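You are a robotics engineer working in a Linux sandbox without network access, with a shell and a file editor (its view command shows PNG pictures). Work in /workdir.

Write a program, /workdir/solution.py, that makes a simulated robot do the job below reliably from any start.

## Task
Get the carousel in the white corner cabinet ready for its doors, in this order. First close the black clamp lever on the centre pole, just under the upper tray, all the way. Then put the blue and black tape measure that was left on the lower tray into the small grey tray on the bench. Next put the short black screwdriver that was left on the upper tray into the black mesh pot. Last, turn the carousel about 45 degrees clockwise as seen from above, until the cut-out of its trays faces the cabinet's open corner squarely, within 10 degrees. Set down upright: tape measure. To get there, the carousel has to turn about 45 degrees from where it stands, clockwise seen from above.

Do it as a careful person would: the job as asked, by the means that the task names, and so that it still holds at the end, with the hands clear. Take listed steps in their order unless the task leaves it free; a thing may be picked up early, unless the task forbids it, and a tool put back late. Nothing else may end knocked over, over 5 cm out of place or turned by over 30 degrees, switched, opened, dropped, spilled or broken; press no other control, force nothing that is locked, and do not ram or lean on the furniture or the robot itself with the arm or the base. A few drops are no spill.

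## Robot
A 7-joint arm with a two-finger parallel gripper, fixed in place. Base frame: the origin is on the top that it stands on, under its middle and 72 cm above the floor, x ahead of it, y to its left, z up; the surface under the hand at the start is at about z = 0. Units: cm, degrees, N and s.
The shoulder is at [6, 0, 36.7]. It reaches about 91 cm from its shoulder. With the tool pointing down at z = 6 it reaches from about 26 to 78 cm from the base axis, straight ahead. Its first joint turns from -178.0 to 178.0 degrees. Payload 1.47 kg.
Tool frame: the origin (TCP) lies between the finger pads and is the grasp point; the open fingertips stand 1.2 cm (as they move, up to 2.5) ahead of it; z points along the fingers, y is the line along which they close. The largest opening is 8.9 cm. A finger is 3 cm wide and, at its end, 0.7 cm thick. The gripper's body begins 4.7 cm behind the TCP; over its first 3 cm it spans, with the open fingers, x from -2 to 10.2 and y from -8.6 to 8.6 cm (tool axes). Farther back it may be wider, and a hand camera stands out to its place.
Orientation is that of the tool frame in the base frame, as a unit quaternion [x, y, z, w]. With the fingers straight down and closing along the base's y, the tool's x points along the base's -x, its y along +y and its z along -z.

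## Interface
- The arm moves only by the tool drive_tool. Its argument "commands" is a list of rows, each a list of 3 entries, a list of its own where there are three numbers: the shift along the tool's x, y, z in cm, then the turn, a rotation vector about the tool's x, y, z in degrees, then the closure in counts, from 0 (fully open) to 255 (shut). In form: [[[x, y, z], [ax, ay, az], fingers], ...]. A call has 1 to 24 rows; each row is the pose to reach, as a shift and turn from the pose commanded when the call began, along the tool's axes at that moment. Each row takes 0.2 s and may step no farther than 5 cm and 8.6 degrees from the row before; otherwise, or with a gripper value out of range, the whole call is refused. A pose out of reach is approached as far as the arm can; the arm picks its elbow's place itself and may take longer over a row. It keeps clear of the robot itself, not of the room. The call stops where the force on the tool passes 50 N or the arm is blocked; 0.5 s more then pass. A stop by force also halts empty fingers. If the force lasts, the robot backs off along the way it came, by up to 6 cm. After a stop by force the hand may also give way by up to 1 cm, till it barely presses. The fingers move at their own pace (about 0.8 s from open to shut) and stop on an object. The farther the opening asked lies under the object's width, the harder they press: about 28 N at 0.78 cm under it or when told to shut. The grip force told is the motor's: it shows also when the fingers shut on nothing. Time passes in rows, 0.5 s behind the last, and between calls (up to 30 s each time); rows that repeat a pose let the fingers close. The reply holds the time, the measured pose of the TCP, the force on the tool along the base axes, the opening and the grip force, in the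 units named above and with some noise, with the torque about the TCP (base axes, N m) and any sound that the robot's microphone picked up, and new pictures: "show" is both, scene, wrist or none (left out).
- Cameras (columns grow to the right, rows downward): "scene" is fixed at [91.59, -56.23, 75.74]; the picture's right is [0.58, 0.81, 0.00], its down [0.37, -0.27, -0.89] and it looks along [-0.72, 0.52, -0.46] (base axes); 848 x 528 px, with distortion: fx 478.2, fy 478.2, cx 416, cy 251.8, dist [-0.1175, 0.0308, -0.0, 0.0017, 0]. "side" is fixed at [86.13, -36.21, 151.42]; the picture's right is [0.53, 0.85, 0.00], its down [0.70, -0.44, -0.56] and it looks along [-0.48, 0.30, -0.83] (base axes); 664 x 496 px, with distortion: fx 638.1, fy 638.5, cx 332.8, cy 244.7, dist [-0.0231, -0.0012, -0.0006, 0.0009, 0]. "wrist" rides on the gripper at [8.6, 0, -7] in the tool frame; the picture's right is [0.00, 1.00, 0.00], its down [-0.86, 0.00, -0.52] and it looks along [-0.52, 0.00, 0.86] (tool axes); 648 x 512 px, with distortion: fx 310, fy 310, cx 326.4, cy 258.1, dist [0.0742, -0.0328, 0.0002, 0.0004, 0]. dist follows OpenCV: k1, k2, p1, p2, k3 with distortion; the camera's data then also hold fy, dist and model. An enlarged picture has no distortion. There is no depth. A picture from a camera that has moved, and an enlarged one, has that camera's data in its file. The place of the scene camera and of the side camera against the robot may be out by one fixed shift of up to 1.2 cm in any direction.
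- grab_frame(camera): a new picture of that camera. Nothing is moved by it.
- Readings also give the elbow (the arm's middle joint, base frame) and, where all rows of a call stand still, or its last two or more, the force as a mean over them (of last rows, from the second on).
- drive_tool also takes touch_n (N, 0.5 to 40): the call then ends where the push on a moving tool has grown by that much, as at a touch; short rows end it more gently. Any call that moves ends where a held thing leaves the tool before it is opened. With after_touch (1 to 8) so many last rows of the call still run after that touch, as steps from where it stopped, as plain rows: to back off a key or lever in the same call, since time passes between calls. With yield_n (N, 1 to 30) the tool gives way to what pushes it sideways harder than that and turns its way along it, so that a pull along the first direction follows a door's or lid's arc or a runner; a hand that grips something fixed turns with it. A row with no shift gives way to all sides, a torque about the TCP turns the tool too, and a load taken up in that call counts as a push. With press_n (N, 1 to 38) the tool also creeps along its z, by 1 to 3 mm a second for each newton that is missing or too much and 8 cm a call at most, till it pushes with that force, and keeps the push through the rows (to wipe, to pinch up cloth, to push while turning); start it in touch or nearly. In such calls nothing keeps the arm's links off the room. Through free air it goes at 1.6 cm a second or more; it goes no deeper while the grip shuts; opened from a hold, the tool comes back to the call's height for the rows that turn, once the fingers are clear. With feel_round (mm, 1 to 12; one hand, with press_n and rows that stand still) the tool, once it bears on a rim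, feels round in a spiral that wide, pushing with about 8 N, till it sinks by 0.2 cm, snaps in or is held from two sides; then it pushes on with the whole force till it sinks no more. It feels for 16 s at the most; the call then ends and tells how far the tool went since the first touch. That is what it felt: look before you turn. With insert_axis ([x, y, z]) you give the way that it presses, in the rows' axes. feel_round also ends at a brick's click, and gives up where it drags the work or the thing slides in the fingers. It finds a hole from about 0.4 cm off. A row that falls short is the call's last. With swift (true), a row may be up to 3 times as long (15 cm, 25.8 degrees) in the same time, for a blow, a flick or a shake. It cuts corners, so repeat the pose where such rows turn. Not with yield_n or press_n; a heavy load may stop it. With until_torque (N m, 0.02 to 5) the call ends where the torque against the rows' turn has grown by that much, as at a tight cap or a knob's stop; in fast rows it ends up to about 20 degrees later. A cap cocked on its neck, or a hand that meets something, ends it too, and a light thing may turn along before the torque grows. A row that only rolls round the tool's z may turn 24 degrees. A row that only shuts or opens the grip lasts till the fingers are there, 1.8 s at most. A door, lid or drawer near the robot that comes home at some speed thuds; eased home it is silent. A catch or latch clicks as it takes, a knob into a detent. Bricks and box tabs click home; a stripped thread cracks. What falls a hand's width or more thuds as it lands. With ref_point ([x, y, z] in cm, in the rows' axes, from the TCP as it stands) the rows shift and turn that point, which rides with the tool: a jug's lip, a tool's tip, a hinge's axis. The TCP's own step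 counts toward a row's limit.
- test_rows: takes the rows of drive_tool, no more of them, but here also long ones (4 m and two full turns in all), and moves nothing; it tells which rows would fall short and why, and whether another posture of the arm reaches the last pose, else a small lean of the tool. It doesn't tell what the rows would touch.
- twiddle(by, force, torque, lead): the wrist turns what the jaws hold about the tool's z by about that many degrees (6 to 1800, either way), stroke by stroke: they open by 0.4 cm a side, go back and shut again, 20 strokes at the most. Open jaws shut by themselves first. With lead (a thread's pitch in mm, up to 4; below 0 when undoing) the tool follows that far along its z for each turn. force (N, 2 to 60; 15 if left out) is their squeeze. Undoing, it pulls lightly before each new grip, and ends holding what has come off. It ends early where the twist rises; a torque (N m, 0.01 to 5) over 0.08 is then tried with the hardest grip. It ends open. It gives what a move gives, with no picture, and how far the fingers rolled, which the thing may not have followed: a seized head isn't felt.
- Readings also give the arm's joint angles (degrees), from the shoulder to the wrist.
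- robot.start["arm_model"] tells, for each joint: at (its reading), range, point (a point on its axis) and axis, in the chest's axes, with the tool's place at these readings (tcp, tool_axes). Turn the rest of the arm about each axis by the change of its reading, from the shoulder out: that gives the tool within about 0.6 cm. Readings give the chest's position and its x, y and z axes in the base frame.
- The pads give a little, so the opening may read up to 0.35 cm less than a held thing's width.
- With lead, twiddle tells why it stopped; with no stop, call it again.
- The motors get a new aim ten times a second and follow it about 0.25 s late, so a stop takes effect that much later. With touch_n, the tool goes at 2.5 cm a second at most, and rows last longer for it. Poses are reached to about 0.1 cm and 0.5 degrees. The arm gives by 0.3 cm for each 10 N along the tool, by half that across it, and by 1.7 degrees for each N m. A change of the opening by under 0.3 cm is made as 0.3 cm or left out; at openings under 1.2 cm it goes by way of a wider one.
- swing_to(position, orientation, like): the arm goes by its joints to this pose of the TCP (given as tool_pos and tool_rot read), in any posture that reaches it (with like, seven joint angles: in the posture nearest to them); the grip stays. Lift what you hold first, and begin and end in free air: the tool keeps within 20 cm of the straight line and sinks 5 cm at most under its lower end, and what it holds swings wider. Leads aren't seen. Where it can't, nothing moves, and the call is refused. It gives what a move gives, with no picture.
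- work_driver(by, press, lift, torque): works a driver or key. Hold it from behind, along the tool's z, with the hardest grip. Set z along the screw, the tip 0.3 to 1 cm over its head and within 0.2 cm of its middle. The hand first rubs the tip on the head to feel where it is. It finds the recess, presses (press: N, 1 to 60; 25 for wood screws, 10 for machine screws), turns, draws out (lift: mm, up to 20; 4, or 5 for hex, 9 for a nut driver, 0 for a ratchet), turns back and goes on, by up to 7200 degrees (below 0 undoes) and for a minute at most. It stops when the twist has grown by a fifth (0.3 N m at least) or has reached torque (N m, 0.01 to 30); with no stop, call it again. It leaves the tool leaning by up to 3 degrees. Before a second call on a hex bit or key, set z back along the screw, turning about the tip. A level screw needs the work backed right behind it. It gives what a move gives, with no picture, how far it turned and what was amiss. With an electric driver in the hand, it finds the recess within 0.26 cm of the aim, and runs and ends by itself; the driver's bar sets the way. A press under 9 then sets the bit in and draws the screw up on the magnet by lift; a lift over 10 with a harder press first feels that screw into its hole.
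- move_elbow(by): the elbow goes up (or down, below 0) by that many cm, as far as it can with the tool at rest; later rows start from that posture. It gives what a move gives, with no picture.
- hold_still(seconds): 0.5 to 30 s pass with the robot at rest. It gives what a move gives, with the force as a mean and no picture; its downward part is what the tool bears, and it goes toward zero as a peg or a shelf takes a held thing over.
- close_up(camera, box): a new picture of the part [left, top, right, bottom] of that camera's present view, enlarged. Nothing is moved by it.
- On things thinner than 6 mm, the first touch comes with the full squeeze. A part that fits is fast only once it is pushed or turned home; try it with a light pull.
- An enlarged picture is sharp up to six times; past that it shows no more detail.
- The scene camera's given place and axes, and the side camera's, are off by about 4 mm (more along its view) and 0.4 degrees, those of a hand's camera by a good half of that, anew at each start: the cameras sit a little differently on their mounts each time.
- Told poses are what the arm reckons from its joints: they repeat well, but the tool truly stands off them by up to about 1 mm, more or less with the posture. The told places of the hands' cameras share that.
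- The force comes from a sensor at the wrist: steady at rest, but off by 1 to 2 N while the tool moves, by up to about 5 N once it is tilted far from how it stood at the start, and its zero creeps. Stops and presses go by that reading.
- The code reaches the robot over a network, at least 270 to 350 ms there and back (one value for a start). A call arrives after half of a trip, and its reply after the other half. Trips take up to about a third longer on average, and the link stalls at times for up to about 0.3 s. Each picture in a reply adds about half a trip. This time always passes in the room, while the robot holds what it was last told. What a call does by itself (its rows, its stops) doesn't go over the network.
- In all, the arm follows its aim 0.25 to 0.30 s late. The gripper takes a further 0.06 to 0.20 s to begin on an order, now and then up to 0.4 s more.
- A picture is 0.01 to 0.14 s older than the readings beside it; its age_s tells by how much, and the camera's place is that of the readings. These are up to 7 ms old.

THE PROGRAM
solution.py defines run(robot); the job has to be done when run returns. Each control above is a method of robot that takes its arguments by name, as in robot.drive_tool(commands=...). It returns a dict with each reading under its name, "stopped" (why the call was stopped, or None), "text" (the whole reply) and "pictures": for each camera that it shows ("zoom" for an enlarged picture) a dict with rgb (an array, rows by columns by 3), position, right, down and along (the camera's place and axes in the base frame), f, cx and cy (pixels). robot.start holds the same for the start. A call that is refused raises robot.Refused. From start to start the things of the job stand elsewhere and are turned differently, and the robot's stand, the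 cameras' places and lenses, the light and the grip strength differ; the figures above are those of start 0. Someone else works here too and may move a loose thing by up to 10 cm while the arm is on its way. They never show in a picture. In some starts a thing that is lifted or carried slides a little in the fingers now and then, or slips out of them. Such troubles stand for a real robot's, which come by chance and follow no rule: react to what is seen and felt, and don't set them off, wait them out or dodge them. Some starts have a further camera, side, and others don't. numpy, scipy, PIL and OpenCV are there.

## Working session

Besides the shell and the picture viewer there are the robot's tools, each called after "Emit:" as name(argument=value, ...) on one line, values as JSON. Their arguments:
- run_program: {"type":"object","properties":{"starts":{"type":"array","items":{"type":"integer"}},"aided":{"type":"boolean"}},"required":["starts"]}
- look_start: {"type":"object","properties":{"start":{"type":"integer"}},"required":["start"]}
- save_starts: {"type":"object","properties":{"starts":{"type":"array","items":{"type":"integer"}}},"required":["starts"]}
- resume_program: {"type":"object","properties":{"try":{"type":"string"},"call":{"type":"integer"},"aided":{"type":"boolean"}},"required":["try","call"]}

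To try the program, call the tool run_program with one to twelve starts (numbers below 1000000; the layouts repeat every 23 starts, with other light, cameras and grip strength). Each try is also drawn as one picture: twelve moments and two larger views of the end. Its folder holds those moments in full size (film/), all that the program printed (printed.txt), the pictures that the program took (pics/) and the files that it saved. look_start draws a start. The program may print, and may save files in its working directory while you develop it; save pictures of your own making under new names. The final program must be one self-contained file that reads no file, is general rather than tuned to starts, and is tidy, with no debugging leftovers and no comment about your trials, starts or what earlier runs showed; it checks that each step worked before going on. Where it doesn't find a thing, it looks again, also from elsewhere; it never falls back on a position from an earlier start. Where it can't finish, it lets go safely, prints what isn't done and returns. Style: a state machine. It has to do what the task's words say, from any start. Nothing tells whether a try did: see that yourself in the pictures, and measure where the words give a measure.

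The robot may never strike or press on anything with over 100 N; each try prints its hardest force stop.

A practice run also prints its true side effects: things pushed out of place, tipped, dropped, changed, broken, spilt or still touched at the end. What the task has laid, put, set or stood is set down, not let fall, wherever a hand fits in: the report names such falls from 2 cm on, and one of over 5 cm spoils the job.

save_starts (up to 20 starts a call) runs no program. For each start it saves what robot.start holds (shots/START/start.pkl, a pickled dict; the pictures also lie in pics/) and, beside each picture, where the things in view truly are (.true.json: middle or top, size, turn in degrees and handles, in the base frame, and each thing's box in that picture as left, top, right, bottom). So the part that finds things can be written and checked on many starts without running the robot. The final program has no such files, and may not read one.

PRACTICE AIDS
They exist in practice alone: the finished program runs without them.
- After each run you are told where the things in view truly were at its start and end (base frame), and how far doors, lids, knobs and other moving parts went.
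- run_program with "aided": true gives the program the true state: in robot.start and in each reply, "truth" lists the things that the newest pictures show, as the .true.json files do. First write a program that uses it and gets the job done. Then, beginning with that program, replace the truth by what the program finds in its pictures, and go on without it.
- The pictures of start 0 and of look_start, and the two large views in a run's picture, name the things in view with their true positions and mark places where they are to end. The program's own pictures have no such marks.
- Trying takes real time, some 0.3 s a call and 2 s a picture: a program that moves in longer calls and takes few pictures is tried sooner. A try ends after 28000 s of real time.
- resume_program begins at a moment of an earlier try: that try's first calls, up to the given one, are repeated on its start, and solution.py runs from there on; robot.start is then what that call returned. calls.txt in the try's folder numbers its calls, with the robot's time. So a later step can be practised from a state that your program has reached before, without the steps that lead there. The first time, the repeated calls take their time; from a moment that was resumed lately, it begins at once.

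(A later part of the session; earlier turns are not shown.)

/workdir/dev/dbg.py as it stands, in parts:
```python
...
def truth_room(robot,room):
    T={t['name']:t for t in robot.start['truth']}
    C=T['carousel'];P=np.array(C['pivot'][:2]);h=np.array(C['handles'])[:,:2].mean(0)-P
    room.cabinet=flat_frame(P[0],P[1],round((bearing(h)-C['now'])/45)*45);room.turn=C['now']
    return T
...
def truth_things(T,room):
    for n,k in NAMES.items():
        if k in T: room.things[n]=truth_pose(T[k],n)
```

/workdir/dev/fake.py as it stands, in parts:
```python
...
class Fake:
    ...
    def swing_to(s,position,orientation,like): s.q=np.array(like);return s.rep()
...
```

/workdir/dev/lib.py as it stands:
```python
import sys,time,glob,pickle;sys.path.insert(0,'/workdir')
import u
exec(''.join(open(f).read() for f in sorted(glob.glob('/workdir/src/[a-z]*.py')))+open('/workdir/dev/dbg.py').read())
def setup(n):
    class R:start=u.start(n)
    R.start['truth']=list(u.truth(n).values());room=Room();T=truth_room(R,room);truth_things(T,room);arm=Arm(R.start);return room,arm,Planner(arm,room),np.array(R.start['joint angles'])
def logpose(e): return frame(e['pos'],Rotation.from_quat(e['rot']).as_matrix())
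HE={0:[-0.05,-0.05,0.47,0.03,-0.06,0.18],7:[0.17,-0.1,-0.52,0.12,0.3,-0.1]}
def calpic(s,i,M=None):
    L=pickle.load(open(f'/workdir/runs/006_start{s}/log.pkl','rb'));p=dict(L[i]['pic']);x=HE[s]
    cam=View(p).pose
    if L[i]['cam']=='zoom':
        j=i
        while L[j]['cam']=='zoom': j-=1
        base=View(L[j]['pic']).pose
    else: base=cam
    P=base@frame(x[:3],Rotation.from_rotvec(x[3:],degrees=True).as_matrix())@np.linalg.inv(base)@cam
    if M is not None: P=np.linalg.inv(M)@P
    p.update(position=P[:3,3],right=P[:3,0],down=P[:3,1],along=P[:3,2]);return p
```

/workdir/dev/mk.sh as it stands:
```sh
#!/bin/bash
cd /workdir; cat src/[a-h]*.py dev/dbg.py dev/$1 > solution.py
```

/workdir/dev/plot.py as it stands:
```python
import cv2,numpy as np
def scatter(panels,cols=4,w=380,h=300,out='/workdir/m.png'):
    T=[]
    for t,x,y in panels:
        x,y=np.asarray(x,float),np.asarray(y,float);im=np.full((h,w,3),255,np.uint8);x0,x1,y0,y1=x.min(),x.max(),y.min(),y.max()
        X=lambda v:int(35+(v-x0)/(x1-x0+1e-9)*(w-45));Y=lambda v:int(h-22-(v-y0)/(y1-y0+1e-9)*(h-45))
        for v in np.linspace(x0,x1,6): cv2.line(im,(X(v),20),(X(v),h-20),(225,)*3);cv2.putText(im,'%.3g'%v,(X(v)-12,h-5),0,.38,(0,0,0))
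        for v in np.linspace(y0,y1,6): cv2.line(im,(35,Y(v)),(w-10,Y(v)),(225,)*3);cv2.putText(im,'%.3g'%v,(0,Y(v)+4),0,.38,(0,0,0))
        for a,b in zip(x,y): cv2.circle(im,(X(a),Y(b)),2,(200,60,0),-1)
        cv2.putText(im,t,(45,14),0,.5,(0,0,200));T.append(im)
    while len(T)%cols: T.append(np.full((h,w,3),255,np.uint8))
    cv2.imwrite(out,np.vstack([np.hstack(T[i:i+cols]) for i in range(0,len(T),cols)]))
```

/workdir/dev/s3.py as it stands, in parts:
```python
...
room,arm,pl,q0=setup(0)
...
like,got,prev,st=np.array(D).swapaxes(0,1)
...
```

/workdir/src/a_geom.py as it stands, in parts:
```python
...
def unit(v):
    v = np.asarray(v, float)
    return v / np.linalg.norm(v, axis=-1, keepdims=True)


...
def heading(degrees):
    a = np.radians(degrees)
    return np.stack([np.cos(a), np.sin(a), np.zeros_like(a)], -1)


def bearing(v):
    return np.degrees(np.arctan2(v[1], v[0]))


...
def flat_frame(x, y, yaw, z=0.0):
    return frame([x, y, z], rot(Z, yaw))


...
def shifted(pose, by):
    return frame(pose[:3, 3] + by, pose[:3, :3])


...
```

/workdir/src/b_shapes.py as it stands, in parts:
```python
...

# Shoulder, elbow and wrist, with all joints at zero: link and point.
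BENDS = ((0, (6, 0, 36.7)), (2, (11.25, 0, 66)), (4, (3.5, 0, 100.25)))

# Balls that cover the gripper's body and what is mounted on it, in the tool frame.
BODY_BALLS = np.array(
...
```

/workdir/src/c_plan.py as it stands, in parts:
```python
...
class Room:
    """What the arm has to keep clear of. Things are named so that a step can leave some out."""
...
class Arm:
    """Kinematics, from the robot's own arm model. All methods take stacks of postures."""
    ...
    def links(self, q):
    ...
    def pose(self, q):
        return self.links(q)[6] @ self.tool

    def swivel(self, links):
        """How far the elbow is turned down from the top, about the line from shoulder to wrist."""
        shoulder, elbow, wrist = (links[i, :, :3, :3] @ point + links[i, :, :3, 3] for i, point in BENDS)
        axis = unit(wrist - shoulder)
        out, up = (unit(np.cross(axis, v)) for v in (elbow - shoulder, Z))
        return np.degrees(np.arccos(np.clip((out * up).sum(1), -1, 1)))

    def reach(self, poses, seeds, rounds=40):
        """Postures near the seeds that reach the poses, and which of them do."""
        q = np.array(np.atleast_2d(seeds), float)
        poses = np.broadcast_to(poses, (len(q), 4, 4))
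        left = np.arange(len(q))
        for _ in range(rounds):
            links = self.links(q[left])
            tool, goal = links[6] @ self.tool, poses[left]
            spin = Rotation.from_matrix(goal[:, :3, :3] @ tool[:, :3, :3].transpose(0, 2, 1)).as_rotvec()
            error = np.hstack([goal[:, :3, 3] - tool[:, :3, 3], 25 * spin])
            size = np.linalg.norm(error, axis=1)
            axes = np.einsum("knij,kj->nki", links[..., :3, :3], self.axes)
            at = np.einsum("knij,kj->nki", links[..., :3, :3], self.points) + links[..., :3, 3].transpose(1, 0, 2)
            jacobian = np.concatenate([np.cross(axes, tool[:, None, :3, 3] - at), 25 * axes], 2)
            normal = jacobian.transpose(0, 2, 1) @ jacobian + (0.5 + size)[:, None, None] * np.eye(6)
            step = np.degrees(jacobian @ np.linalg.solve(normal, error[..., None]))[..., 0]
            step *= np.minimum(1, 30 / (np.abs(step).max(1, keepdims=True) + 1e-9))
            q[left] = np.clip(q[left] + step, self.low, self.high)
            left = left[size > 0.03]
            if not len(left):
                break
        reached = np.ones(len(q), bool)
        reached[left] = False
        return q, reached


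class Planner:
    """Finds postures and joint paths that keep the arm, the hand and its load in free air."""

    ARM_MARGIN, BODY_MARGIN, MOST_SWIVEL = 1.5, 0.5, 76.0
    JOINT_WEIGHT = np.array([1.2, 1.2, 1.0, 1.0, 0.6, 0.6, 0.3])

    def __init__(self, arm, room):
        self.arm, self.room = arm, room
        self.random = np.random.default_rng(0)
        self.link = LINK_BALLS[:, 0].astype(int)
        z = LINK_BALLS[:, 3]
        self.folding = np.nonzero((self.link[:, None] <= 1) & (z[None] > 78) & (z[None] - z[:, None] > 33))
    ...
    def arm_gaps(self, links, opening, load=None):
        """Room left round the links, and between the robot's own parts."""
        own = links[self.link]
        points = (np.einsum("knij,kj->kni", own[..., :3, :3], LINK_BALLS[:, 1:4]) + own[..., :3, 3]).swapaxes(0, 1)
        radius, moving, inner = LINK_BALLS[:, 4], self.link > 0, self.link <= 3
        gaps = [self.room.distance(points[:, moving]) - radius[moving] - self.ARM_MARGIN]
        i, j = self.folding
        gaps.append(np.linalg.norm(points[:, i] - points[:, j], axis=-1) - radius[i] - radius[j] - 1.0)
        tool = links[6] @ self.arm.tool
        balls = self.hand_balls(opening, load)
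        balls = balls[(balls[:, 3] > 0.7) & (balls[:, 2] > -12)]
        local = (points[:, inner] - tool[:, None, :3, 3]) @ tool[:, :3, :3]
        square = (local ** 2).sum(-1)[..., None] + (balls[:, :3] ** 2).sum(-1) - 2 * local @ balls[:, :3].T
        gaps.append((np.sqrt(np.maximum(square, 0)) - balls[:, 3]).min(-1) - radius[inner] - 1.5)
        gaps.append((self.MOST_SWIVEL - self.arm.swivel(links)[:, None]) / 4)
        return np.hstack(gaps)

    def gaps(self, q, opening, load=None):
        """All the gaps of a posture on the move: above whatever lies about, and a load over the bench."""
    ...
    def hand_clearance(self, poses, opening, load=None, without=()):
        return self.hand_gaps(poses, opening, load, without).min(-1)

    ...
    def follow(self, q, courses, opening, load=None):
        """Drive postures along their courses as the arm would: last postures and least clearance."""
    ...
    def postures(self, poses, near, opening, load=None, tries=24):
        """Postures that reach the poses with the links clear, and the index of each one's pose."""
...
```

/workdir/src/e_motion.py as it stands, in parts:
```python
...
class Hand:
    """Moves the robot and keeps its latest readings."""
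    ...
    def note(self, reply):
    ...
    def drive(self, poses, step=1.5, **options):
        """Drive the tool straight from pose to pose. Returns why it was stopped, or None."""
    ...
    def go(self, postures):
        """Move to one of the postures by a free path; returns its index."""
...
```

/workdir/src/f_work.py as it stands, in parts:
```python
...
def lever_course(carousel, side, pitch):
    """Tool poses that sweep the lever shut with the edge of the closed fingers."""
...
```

```bash
cd /workdir/dev; cat > s4.py <<'E'
exec(open('s3.py').read().split("ok=np.abs")[0])
P=arm.pose(like)
ik,good=arm.reach(P,prev)
e=((ik-like)*N).sum(1)
for i in np.argsort(-np.abs(e))[:45]: print('%.0f %.0f'%(e[i],d[i]),'step %.0f'%np.abs(like[i]-prev[i]).max(),like[i].round().astype(int),(ik[i]-like[i]).round().astype(int),(got[i]-like[i]).round().astype(int))
pull=(N*((arm.low+arm.high)/2-like)).sum(1)
scatter([('ik',e,d),('ik small',np.clip(e,-15,15),np.clip(d,-15,15)),('ik+pull',np.clip(e+.055*pull,-15,15),np.clip(d,-15,15)),('resid',np.clip(e,-15,15),np.clip(d-.055*pull,-15,15))],2,600,400)
E
python3 s4.py
```

```text
-109 -0 step 47 [  4  65  60 126 -37  -1 -86] [ 27 -12 -32 -23 -73 -29  89] [0 0 0 0 0 0 0]
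-99 -9 step 115 [ -98   39  138  120   45   79 -108] [ 51  48  -4   3 -65 -15  51] [ 5  3 -2  0 -4 -3  3]
72 8 step 111 [112 -29 -17 118 -31  79  65] [-54  -1  38   2  24  -8 -20] [-6  1  4  0  2 -1 -2]
-66 -4 step 64 [-23  56 121 106 -52  76   9] [-32 -32   5   4  41 -19 -26] [-2 -2 -1  0  2 -2 -1]
62 -2 step 65 [-50  46 127 106 -11  80 -56] [-43 -25  19  -1  32   3 -26] [ 1  1  0  0 -1  0  1]
-62 -2 step 49 [   7   45   88   67   -9  118 -103] [ 20 -22 -49   0  25   1 -22] [ 0 -1 -1  0  1  0 -1]
-60 0 step 43 [ -14   54  117   93  -14  111 -115] [-26 -36  -7   0  26   0 -32] [0 0 0 0 0 0 0]
60 4 step 110 [ 82 -23 -13 106   4  91 -45] [-46  -1  33  -1  14   3 -14] [-3  0  2  0  1  0 -1]
-59 -59 step 36 [  11   87   72  101 -139  -27  -44] [ 11 -21 -23   6  41 -20 -27] [ 11 -22 -23   6  41 -20 -27]
-49 -45 step 27 [ -17   61  134   88  -17   94 -103] [-24 -22  -8   0  29  -1 -22] [-22 -21  -8   0  27  -1 -21]
-48 4 step 43 [  42    5   13   75  -10  134 -136] [ 33   0 -35   0   1   0  -3] [-3  0  3  0  0  0  0]
47 -3 step 57 [-47  38 138 122 -22  56  -4] [-30 -10  21   1  24  -3 -18] [ 2  1 -1  0 -2  1  1]
-47 -47 step 32 [ -18   63  134   84  -24  101 -109] [-21 -22 -12   1  27  -5 -21] [-21 -22 -12   1  27  -5 -21]
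46 4 step 40 [ 108  -22  -21  105  -11   83 -149] [-35   2  26   0  12  -1 -10] [-3  0  2  0  1  0 -1]
-46 -44 step 31 [ -21   61  131   84  -20  101 -107] [-20 -22 -11   1  26  -3 -21] [-19 -21 -11   1  25  -3 -20]
-44 -41 step 25 [ -21   61  131   84  -20  101 -107] [-19 -21 -11   1  25  -3 -20] [-18 -19 -10   1  23  -4 -19]
-44 -42 step 22 [ -21   62  133   82  -16  103 -104] [-19 -20 -12   0  24  -2 -20] [-19 -19 -11   1  23  -2 -19]
-43 -46 step 26 [ -25   62  129   81  -23  102 -106] [-17 -20 -13   1  25  -4 -19] [-18 -22 -14   1  27  -4 -21]
-42 -41 step 29 [ -20   62  132   85  -19  100 -113] [-19 -20 -10   1  24  -3 -19] [-18 -19 -10   1  23  -3 -19]
-41 -37 step 24 [ -21   59  134   83  -20   98 -109] [-20 -18  -9   1  24  -3 -18] [-18 -16  -8   1  22  -3 -17]
-41 3 step 44 [  9 -56 -56 135 -25  70 -47] [ 17 -23  -1  -3 -20  15  18] [-1  1  0  0  1  0 -1]
-41 -42 step 26 [ -12   58  131   91  -18  107 -117] [-21 -20  -5   1  20  -3 -20] [-22 -21  -5   1  21  -3 -21]
-40 -34 step 26 [ -21   57  132   84  -24   94 -105] [-19 -18  -8   1  24  -4 -17] [-16 -15  -7   1  20  -4 -15]
-40 2 step 44 [  38  -14  -56  136   32   96 -139] [ 23 -22 -18   2 -14  -9  17] [-1  0  1  0  0  0  0]
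-40 -48 step 53 [  13   81   64  104 -135  -30  -51] [  8 -13 -14   4  27 -12 -19] [ 11 -16 -18   5  31 -15 -21]
-39 -35 step 24 [ -25   57  133   87  -20   98 -104] [-19 -18  -6   1  22  -4 -18] [-17 -16  -6   1  20  -4 -16]
-39 0 step 49 [-44  24  89  85  20 113 -83] [ 18 -16 -33  -2  12   7 -13] [0 0 0 0 0 0 0]
-37 -34 step 20 [ -15   58  125   90  -16  108 -114] [-16 -20  -7   1  18  -3 -19] [-15 -18  -7   1  16  -3 -17]
36 4 step 98 [ 85 -22  -8 119  12  57 -32] [-26   0  21  -1  12   3  -8] [-3  0  2  0  1  0 -1]
36 -2 step 25 [  10   36   35  130  -32   -8 -111] [  0  -1   4   2  27   0 -23] [ 0  0  0  0 -2  0  1]
-34 -42 step 18 [ -25   59  133   77  -19   99 -107] [-15 -15 -10   1  21  -3 -15] [-18 -18 -12   1  25  -3 -18]
-34 -0 step 26 [  18   57   37  113 -111  -30  -70] [ 17  -8 -20   2  17 -14  -8] [ 1  0 -1  0  0 -1  1]
-34 -2 step 31 [  39   14   15   79   23  123 -136] [ 21   0 -26  -1   4   2  -4] [ 2  0 -2  0  0  0  0]
31 -2 step 106 [ -2  37 101  89 -27 112 -86] [  8  18  11  -2 -14  10  13] [ 0 -1 -1  0  1  0 -1]
-30 -27 step 19 [ -11   56  126   93  -16  106 -117] [-14 -16  -4   1  15  -3 -15] [-12 -14  -4   1  13  -2 -14]
-30 -27 step 17 [ -19   56  123   89  -15  111 -114] [-13 -16  -6   1  14  -2 -15] [-11 -15  -6   1  13  -2 -14]
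-30 -32 step 18 [ -22   59  130   89  -20  101 -111] [-14 -14  -6   1  16  -4 -14] [-16 -15  -6   1  17  -4 -15]
-30 -1 step 34 [-17  11  87 111 -72  14  81] [ 18  -9 -22   2  17  -8 -11] [ 0  0 -1  0  1 -1 -1]
30 6 step 137 [ 80 -22 -13 119   7  73 115] [-22   1  18   0   8   1  -7] [-4  0  3  0  2  0 -1]
-30 -0 step 27 [  12   32   74   78   -4  119 -127] [ 12 -10 -22   0   9   0 -10] [0 0 0 0 0 0 0]
-29 2 step 25 [  28   24   38   71   15  120 -126] [ 16  -3 -23  -1   6   2  -6] [-1  0  1  0 -1  0  0]
-29 -26 step 17 [ -11   60  126   89  -12  114 -109] [-12 -15  -7   0  13  -2 -15] [-11 -14  -6   1  12  -2 -14]
-29 2 step 19 [ 60  11 -33 148 -42  -3 -87] [  9   0  -5   2  21  -1 -17] [-2  0  2  0  0  1  0]
-27 -24 step 21 [ -14   56  125   92  -12  104 -109] [-12 -14  -5   0  13  -1 -14] [-10 -13  -5   0  12  -1 -12]
26 2 step 35 [-20  21 110 109 -62  48  83] [-17 -10  10   1  13  -8  -6] [-1 -1  1  0  1 -1  0]
```

View /workdir/m.png

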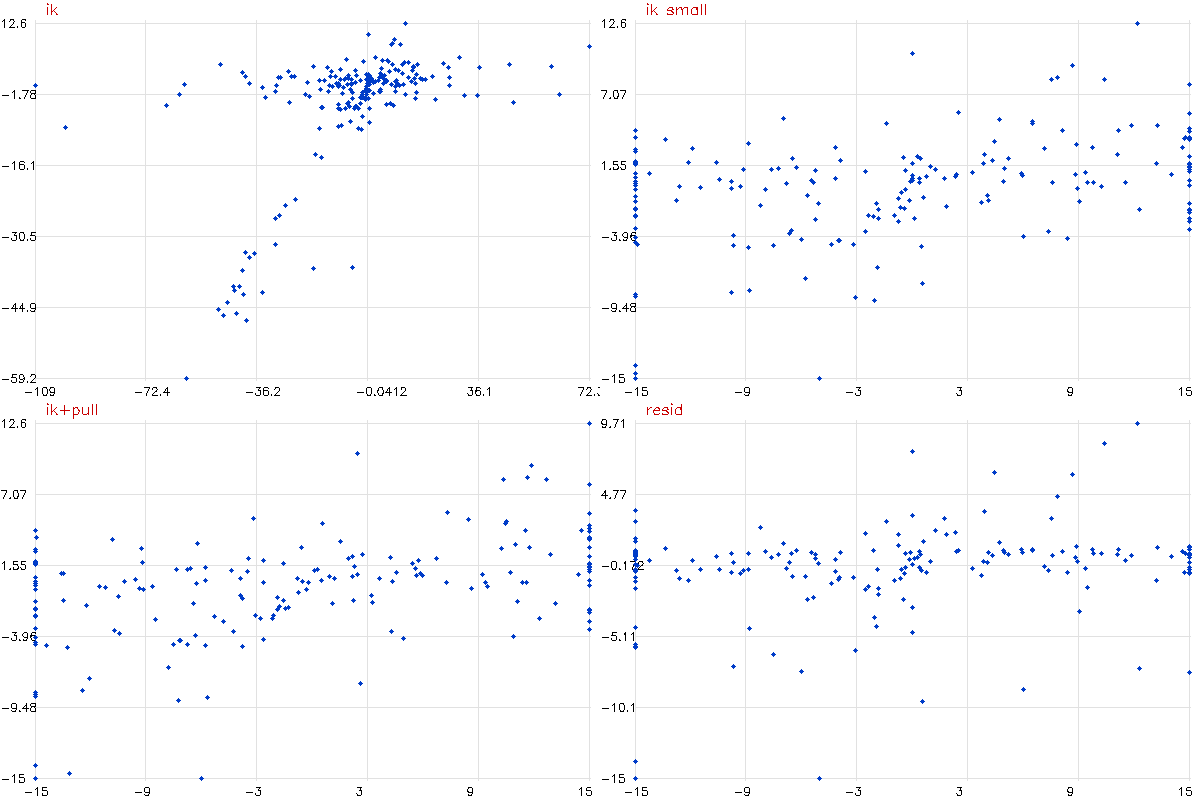

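```bash
cd /workdir/dev; cat > s5.py <<'E'
from lib import *
np.set_printoptions(suppress=True,linewidth=200,precision=1)
print({tuple(np.round([*setup(n)[0].cabinet[:2,3],bearing(setup(n)[0].cabinet[:3,0])],1)) for n in list(range(23))+list(range(1012,1052))})
room,arm,pl,q0=setup(4)
for q in ([37.0, 76.3, 37.4, 71.0, -108.3, -57.8, -50.5],[42.0, 79.6, 33.9, 55.6, -110.2, -62.2, -40.8]): print(pl.arm_gaps(arm.links(q),0)[0,:26]+1.5)
a=np.array([10,61,48,121,-83,-22,-90.])
for b in ([13,81,64,104,-135,-30,-51.],[22,67,49,108,-107,-43,-70],[11,88,73,102,-151,-26,-35]):
    l=np.linspace(a,b,12);L=arm.links(l);print(pl.arm_gaps(L,0)[:,:26].min(1)+1.5,pl.hand_clearance(L[6]@arm.tool,0))
room,arm,pl,q0=setup(1);room.things={}
for flip in (0,180):
  for side in (110,100,90,80,70,60,50,40,30,20,10,0,-10):
    o='flip %3d side %3d '%(flip,side)
    for pitch in (-24,-16,-8,0,8,16,24,32):
        c=np.array(lever_course(room.carousel,side,pitch))@flat_frame(0,0,flip)
        h=min(pl.hand_clearance(c[0],0),pl.hand_clearance(c,0,None,['lever','hub']).min())
        if h<0: o+='|    .       ';continue
        q,i=pl.postures(c[0],q0,0,None,300)
        if len(q): last,r=pl.follow(q,np.tile(c[1:],(len(q),1,1,1)),0)
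        o+='|%4.1f %4.1f %2d'%(h,r.max(),(r>0).sum()) if len(q) else '|%4.1f  none  '%h
    print(o,flush=True)
E
OMP_NUM_THREADS=1 python3 s5.py
```

```text
{(np.float64(24.7), np.float64(65.8), np.float64(-90.0)), (np.float64(64.0), np.float64(39.0), np.float64(-135.0)), (np.float64(64.0), np.float64(34.0), np.float64(-135.0)), (np.float64(17.6), np.float64(72.8), np.float64(-90.0)), (np.float64(28.3), np.float64(62.2), np.float64(-90.0)), (np.float64(21.2), np.float64(69.3), np.float64(-90.0)), (np.float64(17.7), np.float64(72.8), np.float64(-90.0))}
[ 7.   8.7 11.4 17.2 14.2 11.9  9.1  5.5  2.4  6.   9.3  8.2  4.9  4.   0.6  1.4  3.4  5.3  7.3  9.6  9.9  7.4  4.7  6.7  7.5  8. ]
[ 6.9  8.  10.4 16.6 13.1 10.5  7.5  3.6  0.4  4.3  7.8  6.8  4.5  2.7 -0.6  1.1  3.3  5.1  7.   9.2  8.3 10.   8.4  9.2  7.1  7.1]
[4.1 4.2 4.1 4.  3.9 3.9 3.9 4.  4.  4.2 4.4 4.3] [3.2 3.8 4.5 3.7 2.5 1.7 1.3 1.2 1.7 2.2 2.8 3.3]
[4.1 4.1 3.7 3.3 3.  2.7 2.3 1.9 1.5 1.1 0.8 0.6] [3.2 3.6 4.2 4.5 3.2 2.1 1.2 0.8 0.7 1.4 2.3 3.3]
[4.1 4.1 3.9 3.7 3.5 3.4 3.3 3.3 3.4 3.3 2.9 2.5] [3.2 4.1 4.2 2.5 1.6 1.1 1.4 2.  2.6 3.1 3.3 3.3]
flip   0 side 110 | 0.0 -3.3  0| 1.0 -0.9  0| 1.4 -9.0  0| 1.5  none  | 0.1  none  |    .       |    .       |    .       
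flip   0 side 100 | 0.2 -2.6  0| 1.4  0.2  1| 1.8  none  | 1.5  none  | 0.1  none  |    .       |    .       |    .       
flip   0 side  90 | 0.6  none  | 1.7  0.0  1| 2.1 -2.1  0| 1.5 -1.0  0| 0.1  none  |    .       |    .       |    .       
flip   0 side  80 | 1.6 -2.9  0| 2.0  none  | 2.4 -3.7  0| 1.5 -0.0  0| 0.1  none  |    .       |    .       |    .       
flip   0 side  70 | 1.8  none  | 2.3 -5.8  0| 2.4 -4.5  0| 1.5 -1.4  0| 0.1  none  |    .       |    .       |    .       
flip   0 side  60 | 2.1  0.9  2| 2.5  none  | 2.4  none  | 1.5  none  | 0.1  none  |    .       |    .       |    .       
flip   0 side  50 | 2.3  0.8  2| 2.7  none  | 2.4  none  | 1.5  none  | 0.1  none  |    .       |    .       |    .       
flip   0 side  40 | 2.4  none  | 2.6  none  | 2.4  none  | 1.5  none  | 0.1  none  |    .       |    .       |    .       
flip   0 side  30 | 2.5  none  | 2.6  none  | 2.4  none  | 1.5  none  | 0.1  none  |    .       |    .       |    .       
flip   0 side  20 | 2.6  none  | 2.5  none  | 2.4  none  | 1.5  none  | 0.1  none  |    .       |    .       |    .       
flip   0 side  10 | 2.6  none  | 2.5  none  | 2.3  none  | 1.5  none  | 0.1  none  |    .       |    .       |    .       
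flip   0 side   0 | 2.6  none  | 2.5  none  | 2.3  none  | 1.5  none  | 0.1  none  |    .       |    .       |    .       
flip   0 side -10 | 2.6  none  | 2.5  none  | 2.3  none  | 1.5  none  | 0.1  none  |    .       |    .       |    .       
flip 180 side 110 | 0.2 -3.0  0| 0.1 -0.8  0|    .       |    .       |    .       |    .       |    .       |    .       
flip 180 side 100 | 1.0 -2.6  0| 1.1  none  | 0.5 -9.0  0|    .       |    .       |    .       |    .       |    .       
flip 180 side  90 | 1.3 -3.3  0| 1.7  none  | 1.6 -1.3  0| 0.7 -1.1  0|    .       |    .       |    .       |    .       
flip 180 side  80 | 1.6 -2.9  0| 2.0  none  | 2.4 -3.6  0| 1.1 -0.3  0|    .       |    .       |    .       |    .       
flip 180 side  70 | 1.8 -1.3  0| 2.3 -5.8  0| 2.4  none  | 1.1 -1.3  0|    .       |    .       |    .       |    .       
flip 180 side  60 | 2.1  none  | 2.5  none  | 2.4 -1.7  0| 1.1 -1.9  0|    .       |    .       |    .       |    .       
flip 180 side  50 | 2.3  0.7  2| 2.7  none  | 2.4  none  | 1.1  none  |    .       |    .       |    .       |    .       
flip 180 side  40 | 2.4  none  | 2.6  none  | 2.4  none  | 1.1  none  |    .       |    .       |    .       |    .       
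flip 180 side  30 | 2.5  none  | 2.6  none  | 2.4  none  | 1.1  none  |    .       |    .       |    .       |    .       
flip 180 side  20 | 2.6  none  | 2.5  none  | 2.4  none  | 1.1  none  |    .       |    .       |    .       |    .       
flip 180 side  10 | 2.6  none  | 2.5  none  | 2.3  none  | 1.1  none  |    .       |    .       |    .       |    .       
flip 180 side   0 | 2.6  none  | 2.5  none  | 2.3  none  | 1.1  none  |    .       |    .       |    .       |    .       
flip 180 side -10 | 2.6  none  | 2.5  none  | 2.3  none  | 1.1  none  |    .       |    .       |    .       |    .       
```

```bash
cd /workdir; cat > dev/e7.py <<'E'
def run(robot):
    arm=Arm(robot.start);np.set_printoptions(suppress=True,linewidth=200)
    room=Room();truth_things(truth_room(robot,room),room);pl=Planner(arm,room);pl.MOST_SWIVEL=180;hand=Hand(robot,pl)
    sv=lambda q:arm.swivel(arm.links(q))[0]
    def sw(q):
        q=np.array(q,float);pose=arm.pose(q)[0]
        try: hand.note(robot.swing_to(position=pose[:3,3].tolist(),like=q.tolist(),orientation=Rotation.from_matrix(pose[:3,:3]).as_quat().tolist()))
        except robot.Refused as e: print(q,'REFUSED',e);return
        g=hand.q;print(q.round().astype(int),g.round().astype(int),'dev %.0f'%np.abs(g-q).max(),'sw %.0f %.0f'%(sv(q),sv(g)),'gap %.1f'%pl.gaps(q,8).min(),hand.reply['stopped'] or '')
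    for q in ([-70,65,55,105,-110,-30,-60],[-70,50,110,93,-14,111,-115]):
        q=np.array(q,float);hand.go([q]);pose=arm.pose(q)[0];print('pose',pose[:3,3].round())
        for k in range(6):
            goal=sv(q)+9
            for _ in range(200):
                c=arm.reach(pose,q+pl.random.normal(0,2,(20,7)))[0];s=arm.swivel(arm.links(c));q=c[s.argmax()]
                if s.max()>goal: break
            sw(q)
        for by in (-8,-8):
            r=robot.move_elbow(by=by);hand.note(r);print('elbow',hand.q,sv(hand.q),r['elbow'],r['stopped'])
        q1=hand.q;c=[shifted(hand.pose,-k*heading(-20)*1.5) for k in range(1,7)];hand.drive(c[-1:]);print('drive',hand.q,sv(hand.q),'pred',pl.follow(q1[None],np.array(c)[None],8)[0].round())
E
bash dev/mk.sh e7.py
```

```text
(no output)
```

Emit:
run_program(starts=[0], aided=true)

```text
start 0: the program ran to its end; ended at 44 s after 27 calls; force stops 0; side effects: none; picture: runs/015_start0/film.png
truly, at the start (base frame, cm): tray clamp lever middle [14.2, 63.0, 30.8], turned to 70.0 degrees (shut 0.0, open 70.0); tape measure middle [20.8, 35.5, 12.7], turned 128.0 degrees; grey fittings tray top [27.4, -26.9, 0.3], turned -54.0 degrees; stubby screwdriver middle [13.5, 45.8, 42.6], turned -141.0 degrees; pen pot middle [9.9, -18.9, 4.9], turned 19.0 degrees; carousel middle [18.8, 71.3, 16.2], turned to 45.0 degrees (shut 0.0, open 360.0); upper left door holder middle [24.1, 48.3, 82.1], turned to 18.0 degrees (shut 0.0, open 19.0)
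truly, at the end (base frame, cm): tray clamp lever middle [14.2, 63.0, 30.8], turned to 70.0 degrees (shut 0.0, open 70.0); tape measure middle [20.8, 35.5, 12.7], turned 128.0 degrees; grey fittings tray top [27.4, -26.9, 0.3], turned -54.0 degrees; stubby screwdriver middle [13.5, 45.8, 42.6], turned -141.0 degrees; pen pot middle [9.9, -18.9, 4.9], turned 19.0 degrees; carousel middle [18.8, 71.3, 16.2], turned to 45.0 degrees (shut 0.0, open 360.0)
truly, parts that move: tray clamp lever turns from 0 (shut) to 70 (open) degrees: 70 at the start, 70 to 70 on the way, 70 at the end; carousel turns from 0 (shut) to 360 (open) degrees: 45 at the start, 45 to 45 on the way, 45 at the end; upper left door holder turns from 0 (shut) to 19 (open) degrees: 18 at the start, 18 to 18 on the way, 18 at the end
pose [66. -2. 28.]
[ -73   71   63  102 -127  -24  -47] [ -73   71   62  102 -126  -25  -48] dev 1 sw 58 58 gap 14.7 
[ -75   77   71   98 -153  -21  -24] [ -75   76   69   99 -147  -22  -30] dev 7 sw 68 66 gap 14.7 
[ -76   80   77   96 -171  -20   -7] [ -75   79   75   96 -165  -21  -13] dev 6 sw 74 72 gap 14.7 
[ -76   80   77   96 -171  -20   -7] [ -75   80   75   96 -165  -21  -13] dev 6 sw 74 72 gap 14.7 
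[ -76   80   77   96 -171  -20   -7] [ -75   80   75   96 -165  -21  -13] dev 6 sw 74 72 gap 14.7 
[ -76   80   77   96 -171  -20   -7] [ -75   80   75   96 -165  -21  -13] dev 6 sw 74 72 gap 14.7 
elbow [ -75.4   79.5   74.6   96.4 -164.7  -20.7  -13.2] 72.0972757985171 [18.19, -26.81, 40.68] None
elbow [ -75.4   79.5   74.6   96.4 -164.7  -20.7  -13.2] 72.0972757985171 [18.19, -26.81, 40.68] None
drive [ -90.9   79.6   77.6  120.3 -164.6  -11.6  -17. ] 75.19080959923205 pred [[ -91.   80.   78.  120. -167.  -12.  -15.]]
pose [42.  9. 49.]
[ -66   57  114   92  -19  113 -109] [ -66   57  113   92  -19  113 -109] dev 1 sw 77 76 gap 13.0 
[ -62   64  117   92  -24  116 -103] [ -63   63  117   92  -23  116 -104] dev 1 sw 86 85 gap 12.1 
[-58  71 122  91 -29 119 -96] [ -63   63  117   92  -23  116 -104] dev 8 sw 98 85 gap 10.9 
[-52  78 128  90 -34 124 -90] [ -63   63  117   92  -23  116 -104] dev 15 sw 109 85 gap 9.7 
[-47  84 134  89 -39 128 -84] [ -64   62  116   92  -23  115 -105] dev 22 sw 119 84 gap 8.5 
[-41  89 140  88 -43 133 -78] [ -64   62  116   92  -23  115 -105] dev 27 sw 129 84 gap 7.3 
elbow [-50.7  80.1 129.6  89.6 -36.  125.3 -88. ] 112.01036459916641 [27.1, -19.3, 45.0] None
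elbow [-25.   98.3 158.1  84.9 -52.4 146.5 -64.8] 154.14352817322606 [33.7, -10.8, 37.3] None
drive [-38.3  98.2 146.8 105.6 -38.1 129.1 -60.2] 137.2087592727611 pred [[-26. 104. 158. 104. -42. 138. -49.]]
```

```bash
cd /workdir/dev; cat > s6.py <<'E'
exec(open('s3.py').read().split("ok=np.abs")[0])
acc=np.vstack([got,[[-63,63,117,92,-23,116,-104],[-75,80,75,96,-165,-21,-13],[11,88,73,102,-151,-26,-35]]])
rej=np.vstack([like[(np.abs(d)>17)&(like[:,4]>-100)],[[-58,71,122,91,-29,119,-96]]])
def feats(q):
    L=arm.links(q);S,E,W=(L[i,:,:3,:3]@p+L[i,:,:3,3] for i,p in BENDS);T=(L[6]@arm.tool)[:,:3,3];W7=L[5,:,:3,:3]@arm.points[6]+L[5,:,:3,3]
    E2=L[2,:,:3,:3]@arm.points[3]+L[2,:,:3,3]
    o={}
    for n,w in (('W',W),('W7',W7),('T',T)):
        o['mid'+n]=E[:,2]-(S[:,2]+w[:,2])/2
        ax=unit(w-S);f=S+ax*((E-S)*ax).sum(1,keepdims=True);o['foot'+n]=(E-f)[:,2]
        o['below'+n]=E[:,2]-w[:,2]
    o['sw']=-arm.swivel(L)
    return o
A,R=feats(acc),feats(rej)
for k in A: print(k,'acc',np.sort(A[k])[:6].round(1),'rej',np.sort(R[k])[-6:].round(1),R[k][-1].round(1))
print(arm.points)
E
python3 s6.py
```

```text
midW acc [-0.8  1.1  1.1  1.4  1.4  1.5] rej [-1.4 -1.4 -0.9 -0.7 -0.7 -0.5] -3.7
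footW acc [1.2 3.5 3.6 3.6 3.8 4. ] rej [1.  1.  1.2 1.6 1.7 1.9] -1.8
belowW acc [-24.4 -23.9 -21.8 -21.8 -21.6 -21.4] rej [-20.8 -20.3 -20.2 -19.8 -19.6 -19.3] -19.6
midW7 acc [2.8 3.  3.  3.2 3.3 3.4] rej [1.7 1.7 1.7 2.4 2.5 2.7] -0.0
footW7 acc [1.9 4.  5.5 5.8 6.  7.7] rej [5.6 5.6 5.7 6.3 6.7 6.7] 2.3
belowW7 acc [-18.5 -17.7 -17.2 -16.6 -16.  -15.8] rej [-14.7 -14.1 -14.  -13.9 -13.5 -12.2] -12.2
midT acc [3.3 4.8 7.3 7.7 7.7 7.9] rej [7.5 7.8 7.8 8.3 8.8 8.9] 6.2
footT acc [ 0.9  3.2  5.1  5.5  9.3 10.4] rej [11.3 11.4 11.4 12.  12.6 12.8] 7.4
belowT acc [-8.6 -7.  -6.4 -6.2 -6.  -4.8] rej [-2.5 -2.4 -2.3 -1.4 -1.   0.3] 0.3
sw acc [-85.3 -78.1 -74.9 -72.7 -72.3 -70.4] rej [-85.6 -85.6 -84.6 -82.4 -82.1 -81.5] -97.1
[[  6.01    0.     36.69 ]
 [  6.01    0.     36.69 ]
 [  6.007  -0.     65.992]
 [ 11.264   0.001  65.994]
 [  3.508   0.006 100.239]
 [  3.508   0.006 100.239]
 [ -4.095  -0.002 109.941]]
```

```bash
cd /workdir; python3 - <<'E'
import re
p='src/c_plan.py';s=open(p).read()
old=s[s.index("    def swivel(self, links):"):s.index("    def reach(self")]
new='''    def elbow_rise(self, links):
        """How far the elbow stands above the mean height of shoulder and wrist."""
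        shoulder, elbow, wrist = (links[i, :, 2, :3] @ self.points[i] + links[i, :, 2, 3] for i in (0, 3, 6))
        return elbow - (shoulder + wrist) / 2

'''
s=s.replace(old,new)
s=s.replace("ARM_MARGIN, BODY_MARGIN, MOST_SWIVEL = 1.5, 0.5, 76.0","ARM_MARGIN, BODY_MARGIN, ELBOW_RISE = 1.5, 0.5, 3.5")
s=s.replace("gaps.append((self.MOST_SWIVEL - self.arm.swivel(links)[:, None]) / 4)","gaps.append(self.arm.elbow_rise(links)[:, None] - self.ELBOW_RISE)")
open(p,'w').write(s)
p='src/b_shapes.py';s=open(p).read()
s=s.replace('''# Shoulder, elbow and wrist, with all joints at zero: link and point.
BENDS = ((0, (6, 0, 36.7)), (2, (11.25, 0, 66)), (4, (3.5, 0, 100.25)))

''','')
open(p,'w').write(s)
E
cd dev; cat > s5.py <<'E'
from lib import *
from multiprocessing import Pool
np.set_printoptions(suppress=True,linewidth=200,precision=1)
def one(n):
  room,arm,pl,q0=setup(n);room.things={};O='layout %d %s\n'%(n,room.cabinet[:2,3])
  for side in (110,100,90,80,70,60,50,40,25):
    o='side %3d '%side
    for pitch in (-32,-24,-16,-8,0,8):
        c=np.array(lever_course(room.carousel,side,pitch))
        h=min(pl.hand_clearance(c[0],0),pl.hand_clearance(c,0,None,['lever','hub']).min())
        if h<0.3: o+='|    .        ';continue
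        q,i=pl.postures(c[0],q0,0,None,600)
        if len(q): last,r=pl.follow(q,np.tile(c[1:],(len(q),1,1,1)),0)
        o+='|%4.1f %4.1f %3d'%(h,r.max(),(r>0).sum()) if len(q) else '|%4.1f  none   '%h
        if len(q) and r.max()>best[0]: best[:]=r.max(),side,pitch,q[r.argmax()].round()
    O+=o+'\n'
  O+=str(best);best[0]=0
  return O
best=[0]
P={}
for n in range(23): P.setdefault(tuple(setup(n)[0].cabinet[:2,3].round()),[]).append(n)
print(list(P.values()))
for r in Pool(2).imap(one,[v[0] for v in P.values()]): print(r)
E
time OMP_NUM_THREADS=1 python3 s5.py
```

```text
[[0, 3, 4, 6, 8, 9, 12, 15, 19, 20, 22], [1, 7, 10, 16, 17, 21], [2, 5, 11], [13], [14], [18]]
layout 0 [21.2 69.3]
side 110 |    .        |    .        | 1.0 -0.1   0| 1.4  0.5   1| 1.5  none   |    .        
side 100 |    .        |    .        | 1.4  0.7   7| 1.8  0.0   1| 1.5 -9.0   0|    .        
side  90 |    .        | 0.6 -3.3   0| 1.7  0.0   4| 2.1 -2.4   0| 1.5  0.2   3|    .        
side  80 | 0.5 -5.2   0| 1.6 -2.9   0| 2.0  0.1   2| 2.4 -3.7   0| 1.5 -0.6   0|    .        
side  70 | 1.4 -2.3   0| 1.8 -1.3   0| 2.3  none   | 2.4 -4.9   0| 1.5 -4.8   0|    .        
side  60 | 1.6 -1.7   0| 2.1  1.3   9| 2.5  none   | 2.4 -1.6   0| 1.5 -2.6   0|    .        
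side  50 | 1.8 -1.7   0| 2.3  1.3   2| 2.7  none   | 2.4  none   | 1.5  none   |    .        
side  40 | 1.9 -1.7   0| 2.4  1.1   3| 2.6  none   | 2.4  none   | 1.5  none   |    .        
side  25 | 2.0  none   | 2.6  none   | 2.5  none   | 2.4  none   | 1.5  none   |    .        
[np.float64(1.3087397229055675), 50, -24, array([  4.,  87.,  70., 134., 128.,  61.,  37.])]
layout 1 [28.3 62.2]
side 110 |    .        |    .        | 1.0 -1.7   0| 1.4  none   | 1.5  none   |    .        
side 100 |    .        |    .        | 1.4  0.2   3| 1.8  0.4   1| 1.5  none   |    .        
side  90 |    .        | 0.6 -3.3   0| 1.7  0.0   6| 2.1  0.0   1| 1.5 -1.3   0|    .        
side  80 | 0.5 -5.3   0| 1.6 -2.9   0| 2.0  0.1   4| 2.4 -3.7   0| 1.5  0.2   4|    .        
side  70 | 1.4 -2.3   0| 1.8 -1.3   0| 2.3 -5.8   0| 2.4 -4.5   0| 1.5 -1.3   0|    .        
side  60 | 1.6 -1.7   0| 2.1  1.3   5| 2.5  none   | 2.4 -1.7   0| 1.5 -2.6   0|    .        
side  50 | 1.8 -1.7   0| 2.3  1.3   4| 2.7  none   | 2.4  none   | 1.5  none   |    .        
side  40 | 1.9 -1.7   0| 2.4  1.1   4| 2.6  none   | 2.4  none   | 1.5  none   |    .        
side  25 | 2.0  none   | 2.6  none   | 2.5  none   | 2.4  none   | 1.5  none   |    .        
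[np.float64(1.2935191471671494), 50, -24, array([-18.,  88.,  70., 143., 117.,  50.,  45.])]
layout 2 [24.7 65.8]
side 110 |    .        |    .        | 1.0 -0.3   0| 1.4 -9.0   0| 1.5  none   |    .        
side 100 |    .        |    .        | 1.4  0.6   5| 1.8 -9.0   0| 1.5  none   |    .        
side  90 |    .        | 0.6 -3.3   0| 1.7 -0.0   0| 2.1 -1.8   0| 1.5 -0.1   0|    .        
side  80 | 0.5 -5.3   0| 1.6 -2.9   0| 2.0  0.0   2| 2.4 -3.7   0| 1.5 -0.3   0|    .        
side  70 | 1.4 -2.3   0| 1.8 -1.3   0| 2.3  none   | 2.4 -4.8   0| 1.5 -8.1   0|    .        
side  60 | 1.6 -1.8   0| 2.1  1.3   8| 2.5  none   | 2.4 -1.7   0| 1.5  none   |    .        
side  50 | 1.8 -1.7   0| 2.3  1.3   3| 2.7  none   | 2.4  none   | 1.5  none   |    .        
side  40 | 1.9 -1.7   0| 2.4  1.1   4| 2.6  none   | 2.4  none   | 1.5  none   |    .        
side  25 | 2.0  none   | 2.6  none   | 2.5  none   | 2.4  none   | 1.5  none   |    .        
[np.float64(1.2848772379512532), 50, -24, array([ -6.,  85.,  70., 139., 124.,  58.,  41.])]
layout 13 [17.7 72.8]
side 110 |    .        |    .        | 1.0  0.1   2| 1.4 -0.1   0| 1.5  none   |    .        
side 100 |    .        |    .        | 1.4  0.7   8| 1.8  0.1   1| 1.5 -9.0   0|    .        
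side  90 |    .        | 0.6 -3.3   0| 1.7 -0.0   0| 2.1 -9.0   0| 1.5 -0.7   0|    .        
side  80 | 0.5 -5.2   0| 1.6 -2.9   0| 2.0  none   | 2.4 -3.8   0| 1.5 -0.8   0|    .        
side  70 | 1.4 -2.3   0| 1.8 -1.3   0| 2.3  none   | 2.4 -5.0   0| 1.5 -3.8   0|    .        
side  60 | 1.6 -1.7   0| 2.1  1.3   8| 2.5  none   | 2.4 -1.6   0| 1.5  none   |    .        
side  50 | 1.8 -1.7   0| 2.3  0.4   2| 2.7  none   | 2.4  none   | 1.5  none   |    .        
side  40 | 1.9 -1.7   0| 2.4  1.1   3| 2.6  none   | 2.4  none   | 1.5  none   |    .        
side  25 | 2.0  none   | 2.6  none   | 2.5  none   | 2.4  none   | 1.5  none   |    .        
[np.float64(1.293017828158792), 60, -24, array([ 10.,  89.,  73., 125., 122.,  51.,  46.])]
layout 14 [64. 39.]
side 110 |    .        |    .        | 1.0 -0.3   0| 1.4 -0.6   0| 1.5 -9.0   0|    .        
side 100 |    .        |    .        | 1.4  0.7   6| 1.8 -9.0   0| 1.5 -9.0   0|    .        
side  90 |    .        | 0.6 -3.3   0| 1.7 -0.0   0| 2.1 -2.7   0| 1.5  1.1  13|    .        
side  80 | 0.5 -5.3   0| 1.6 -2.9   0| 2.0  0.0   2| 2.4 -3.9   0| 1.5 -0.8   0|    .        
side  70 | 1.4 -2.3   0| 1.8 -1.3   0| 2.3  none   | 2.4 -5.1   0| 1.5 -3.8   0|    .        
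side  60 | 1.6 -1.7   0| 2.1  1.3   9| 2.5 -4.8   0| 2.4 -1.5   0| 1.5  none   |    .        
side  50 | 1.8 -1.7   0| 2.3  1.3   2| 2.7  none   | 2.4  none   | 1.5  none   |    .        
side  40 | 1.9 -1.7   0| 2.4  1.1   3| 2.6  none   | 2.4  none   | 1.5  none   |    .        
side  25 | 2.0  none   | 2.6  none   | 2.5  none   | 2.4  none   | 1.5  none   |    .        
[np.float64(1.2984603734454332), 50, -24, array([-40.,  87.,  70., 135., 128.,  63.,  35.])]
layout 18 [64. 34.]
side 110 |    .        |    .        | 1.0  0.1   2| 1.4 -9.0   0| 1.5 -9.0   0|    .        
side 100 |    .        |    .        | 1.4  0.7   7| 1.8 -9.0   0| 1.5 -9.0   0|    .        
side  90 |    .        | 0.6 -3.3   0| 1.7  0.0   6| 2.1 -2.3   0| 1.5  0.9   6|    .        
side  80 | 0.5 -5.3   0| 1.6 -2.9   0| 2.0  0.0   3| 2.4 -3.7   0| 1.5 -0.6   0|    .        
side  70 | 1.4 -2.3   0| 1.8 -1.3   0| 2.3  none   | 2.4 -4.8   0| 1.5 -5.1   0|    .        
side  60 | 1.6 -1.8   0| 2.1  1.3  10| 2.5 -4.8   0| 2.4 -1.6   0| 1.5 -2.9   0|    .        
side  50 | 1.8 -1.7   0| 2.3  1.3   3| 2.7  none   | 2.4  none   | 1.5  none   |    .        
side  40 | 1.9 -1.7   0| 2.4  1.1   3| 2.6  none   | 2.4  none   | 1.5  none   |    .        
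side  25 | 2.0  none   | 2.6  none   | 2.5  none   | 2.4  none   | 1.5  none   |    .        
[np.float64(1.2953329611973707), 50, -24, array([-50.,  85.,  69., 141., 124.,  60.,  39.])]
real	0m11.518s
user	0m22.262s
sys	0m0.102s
```

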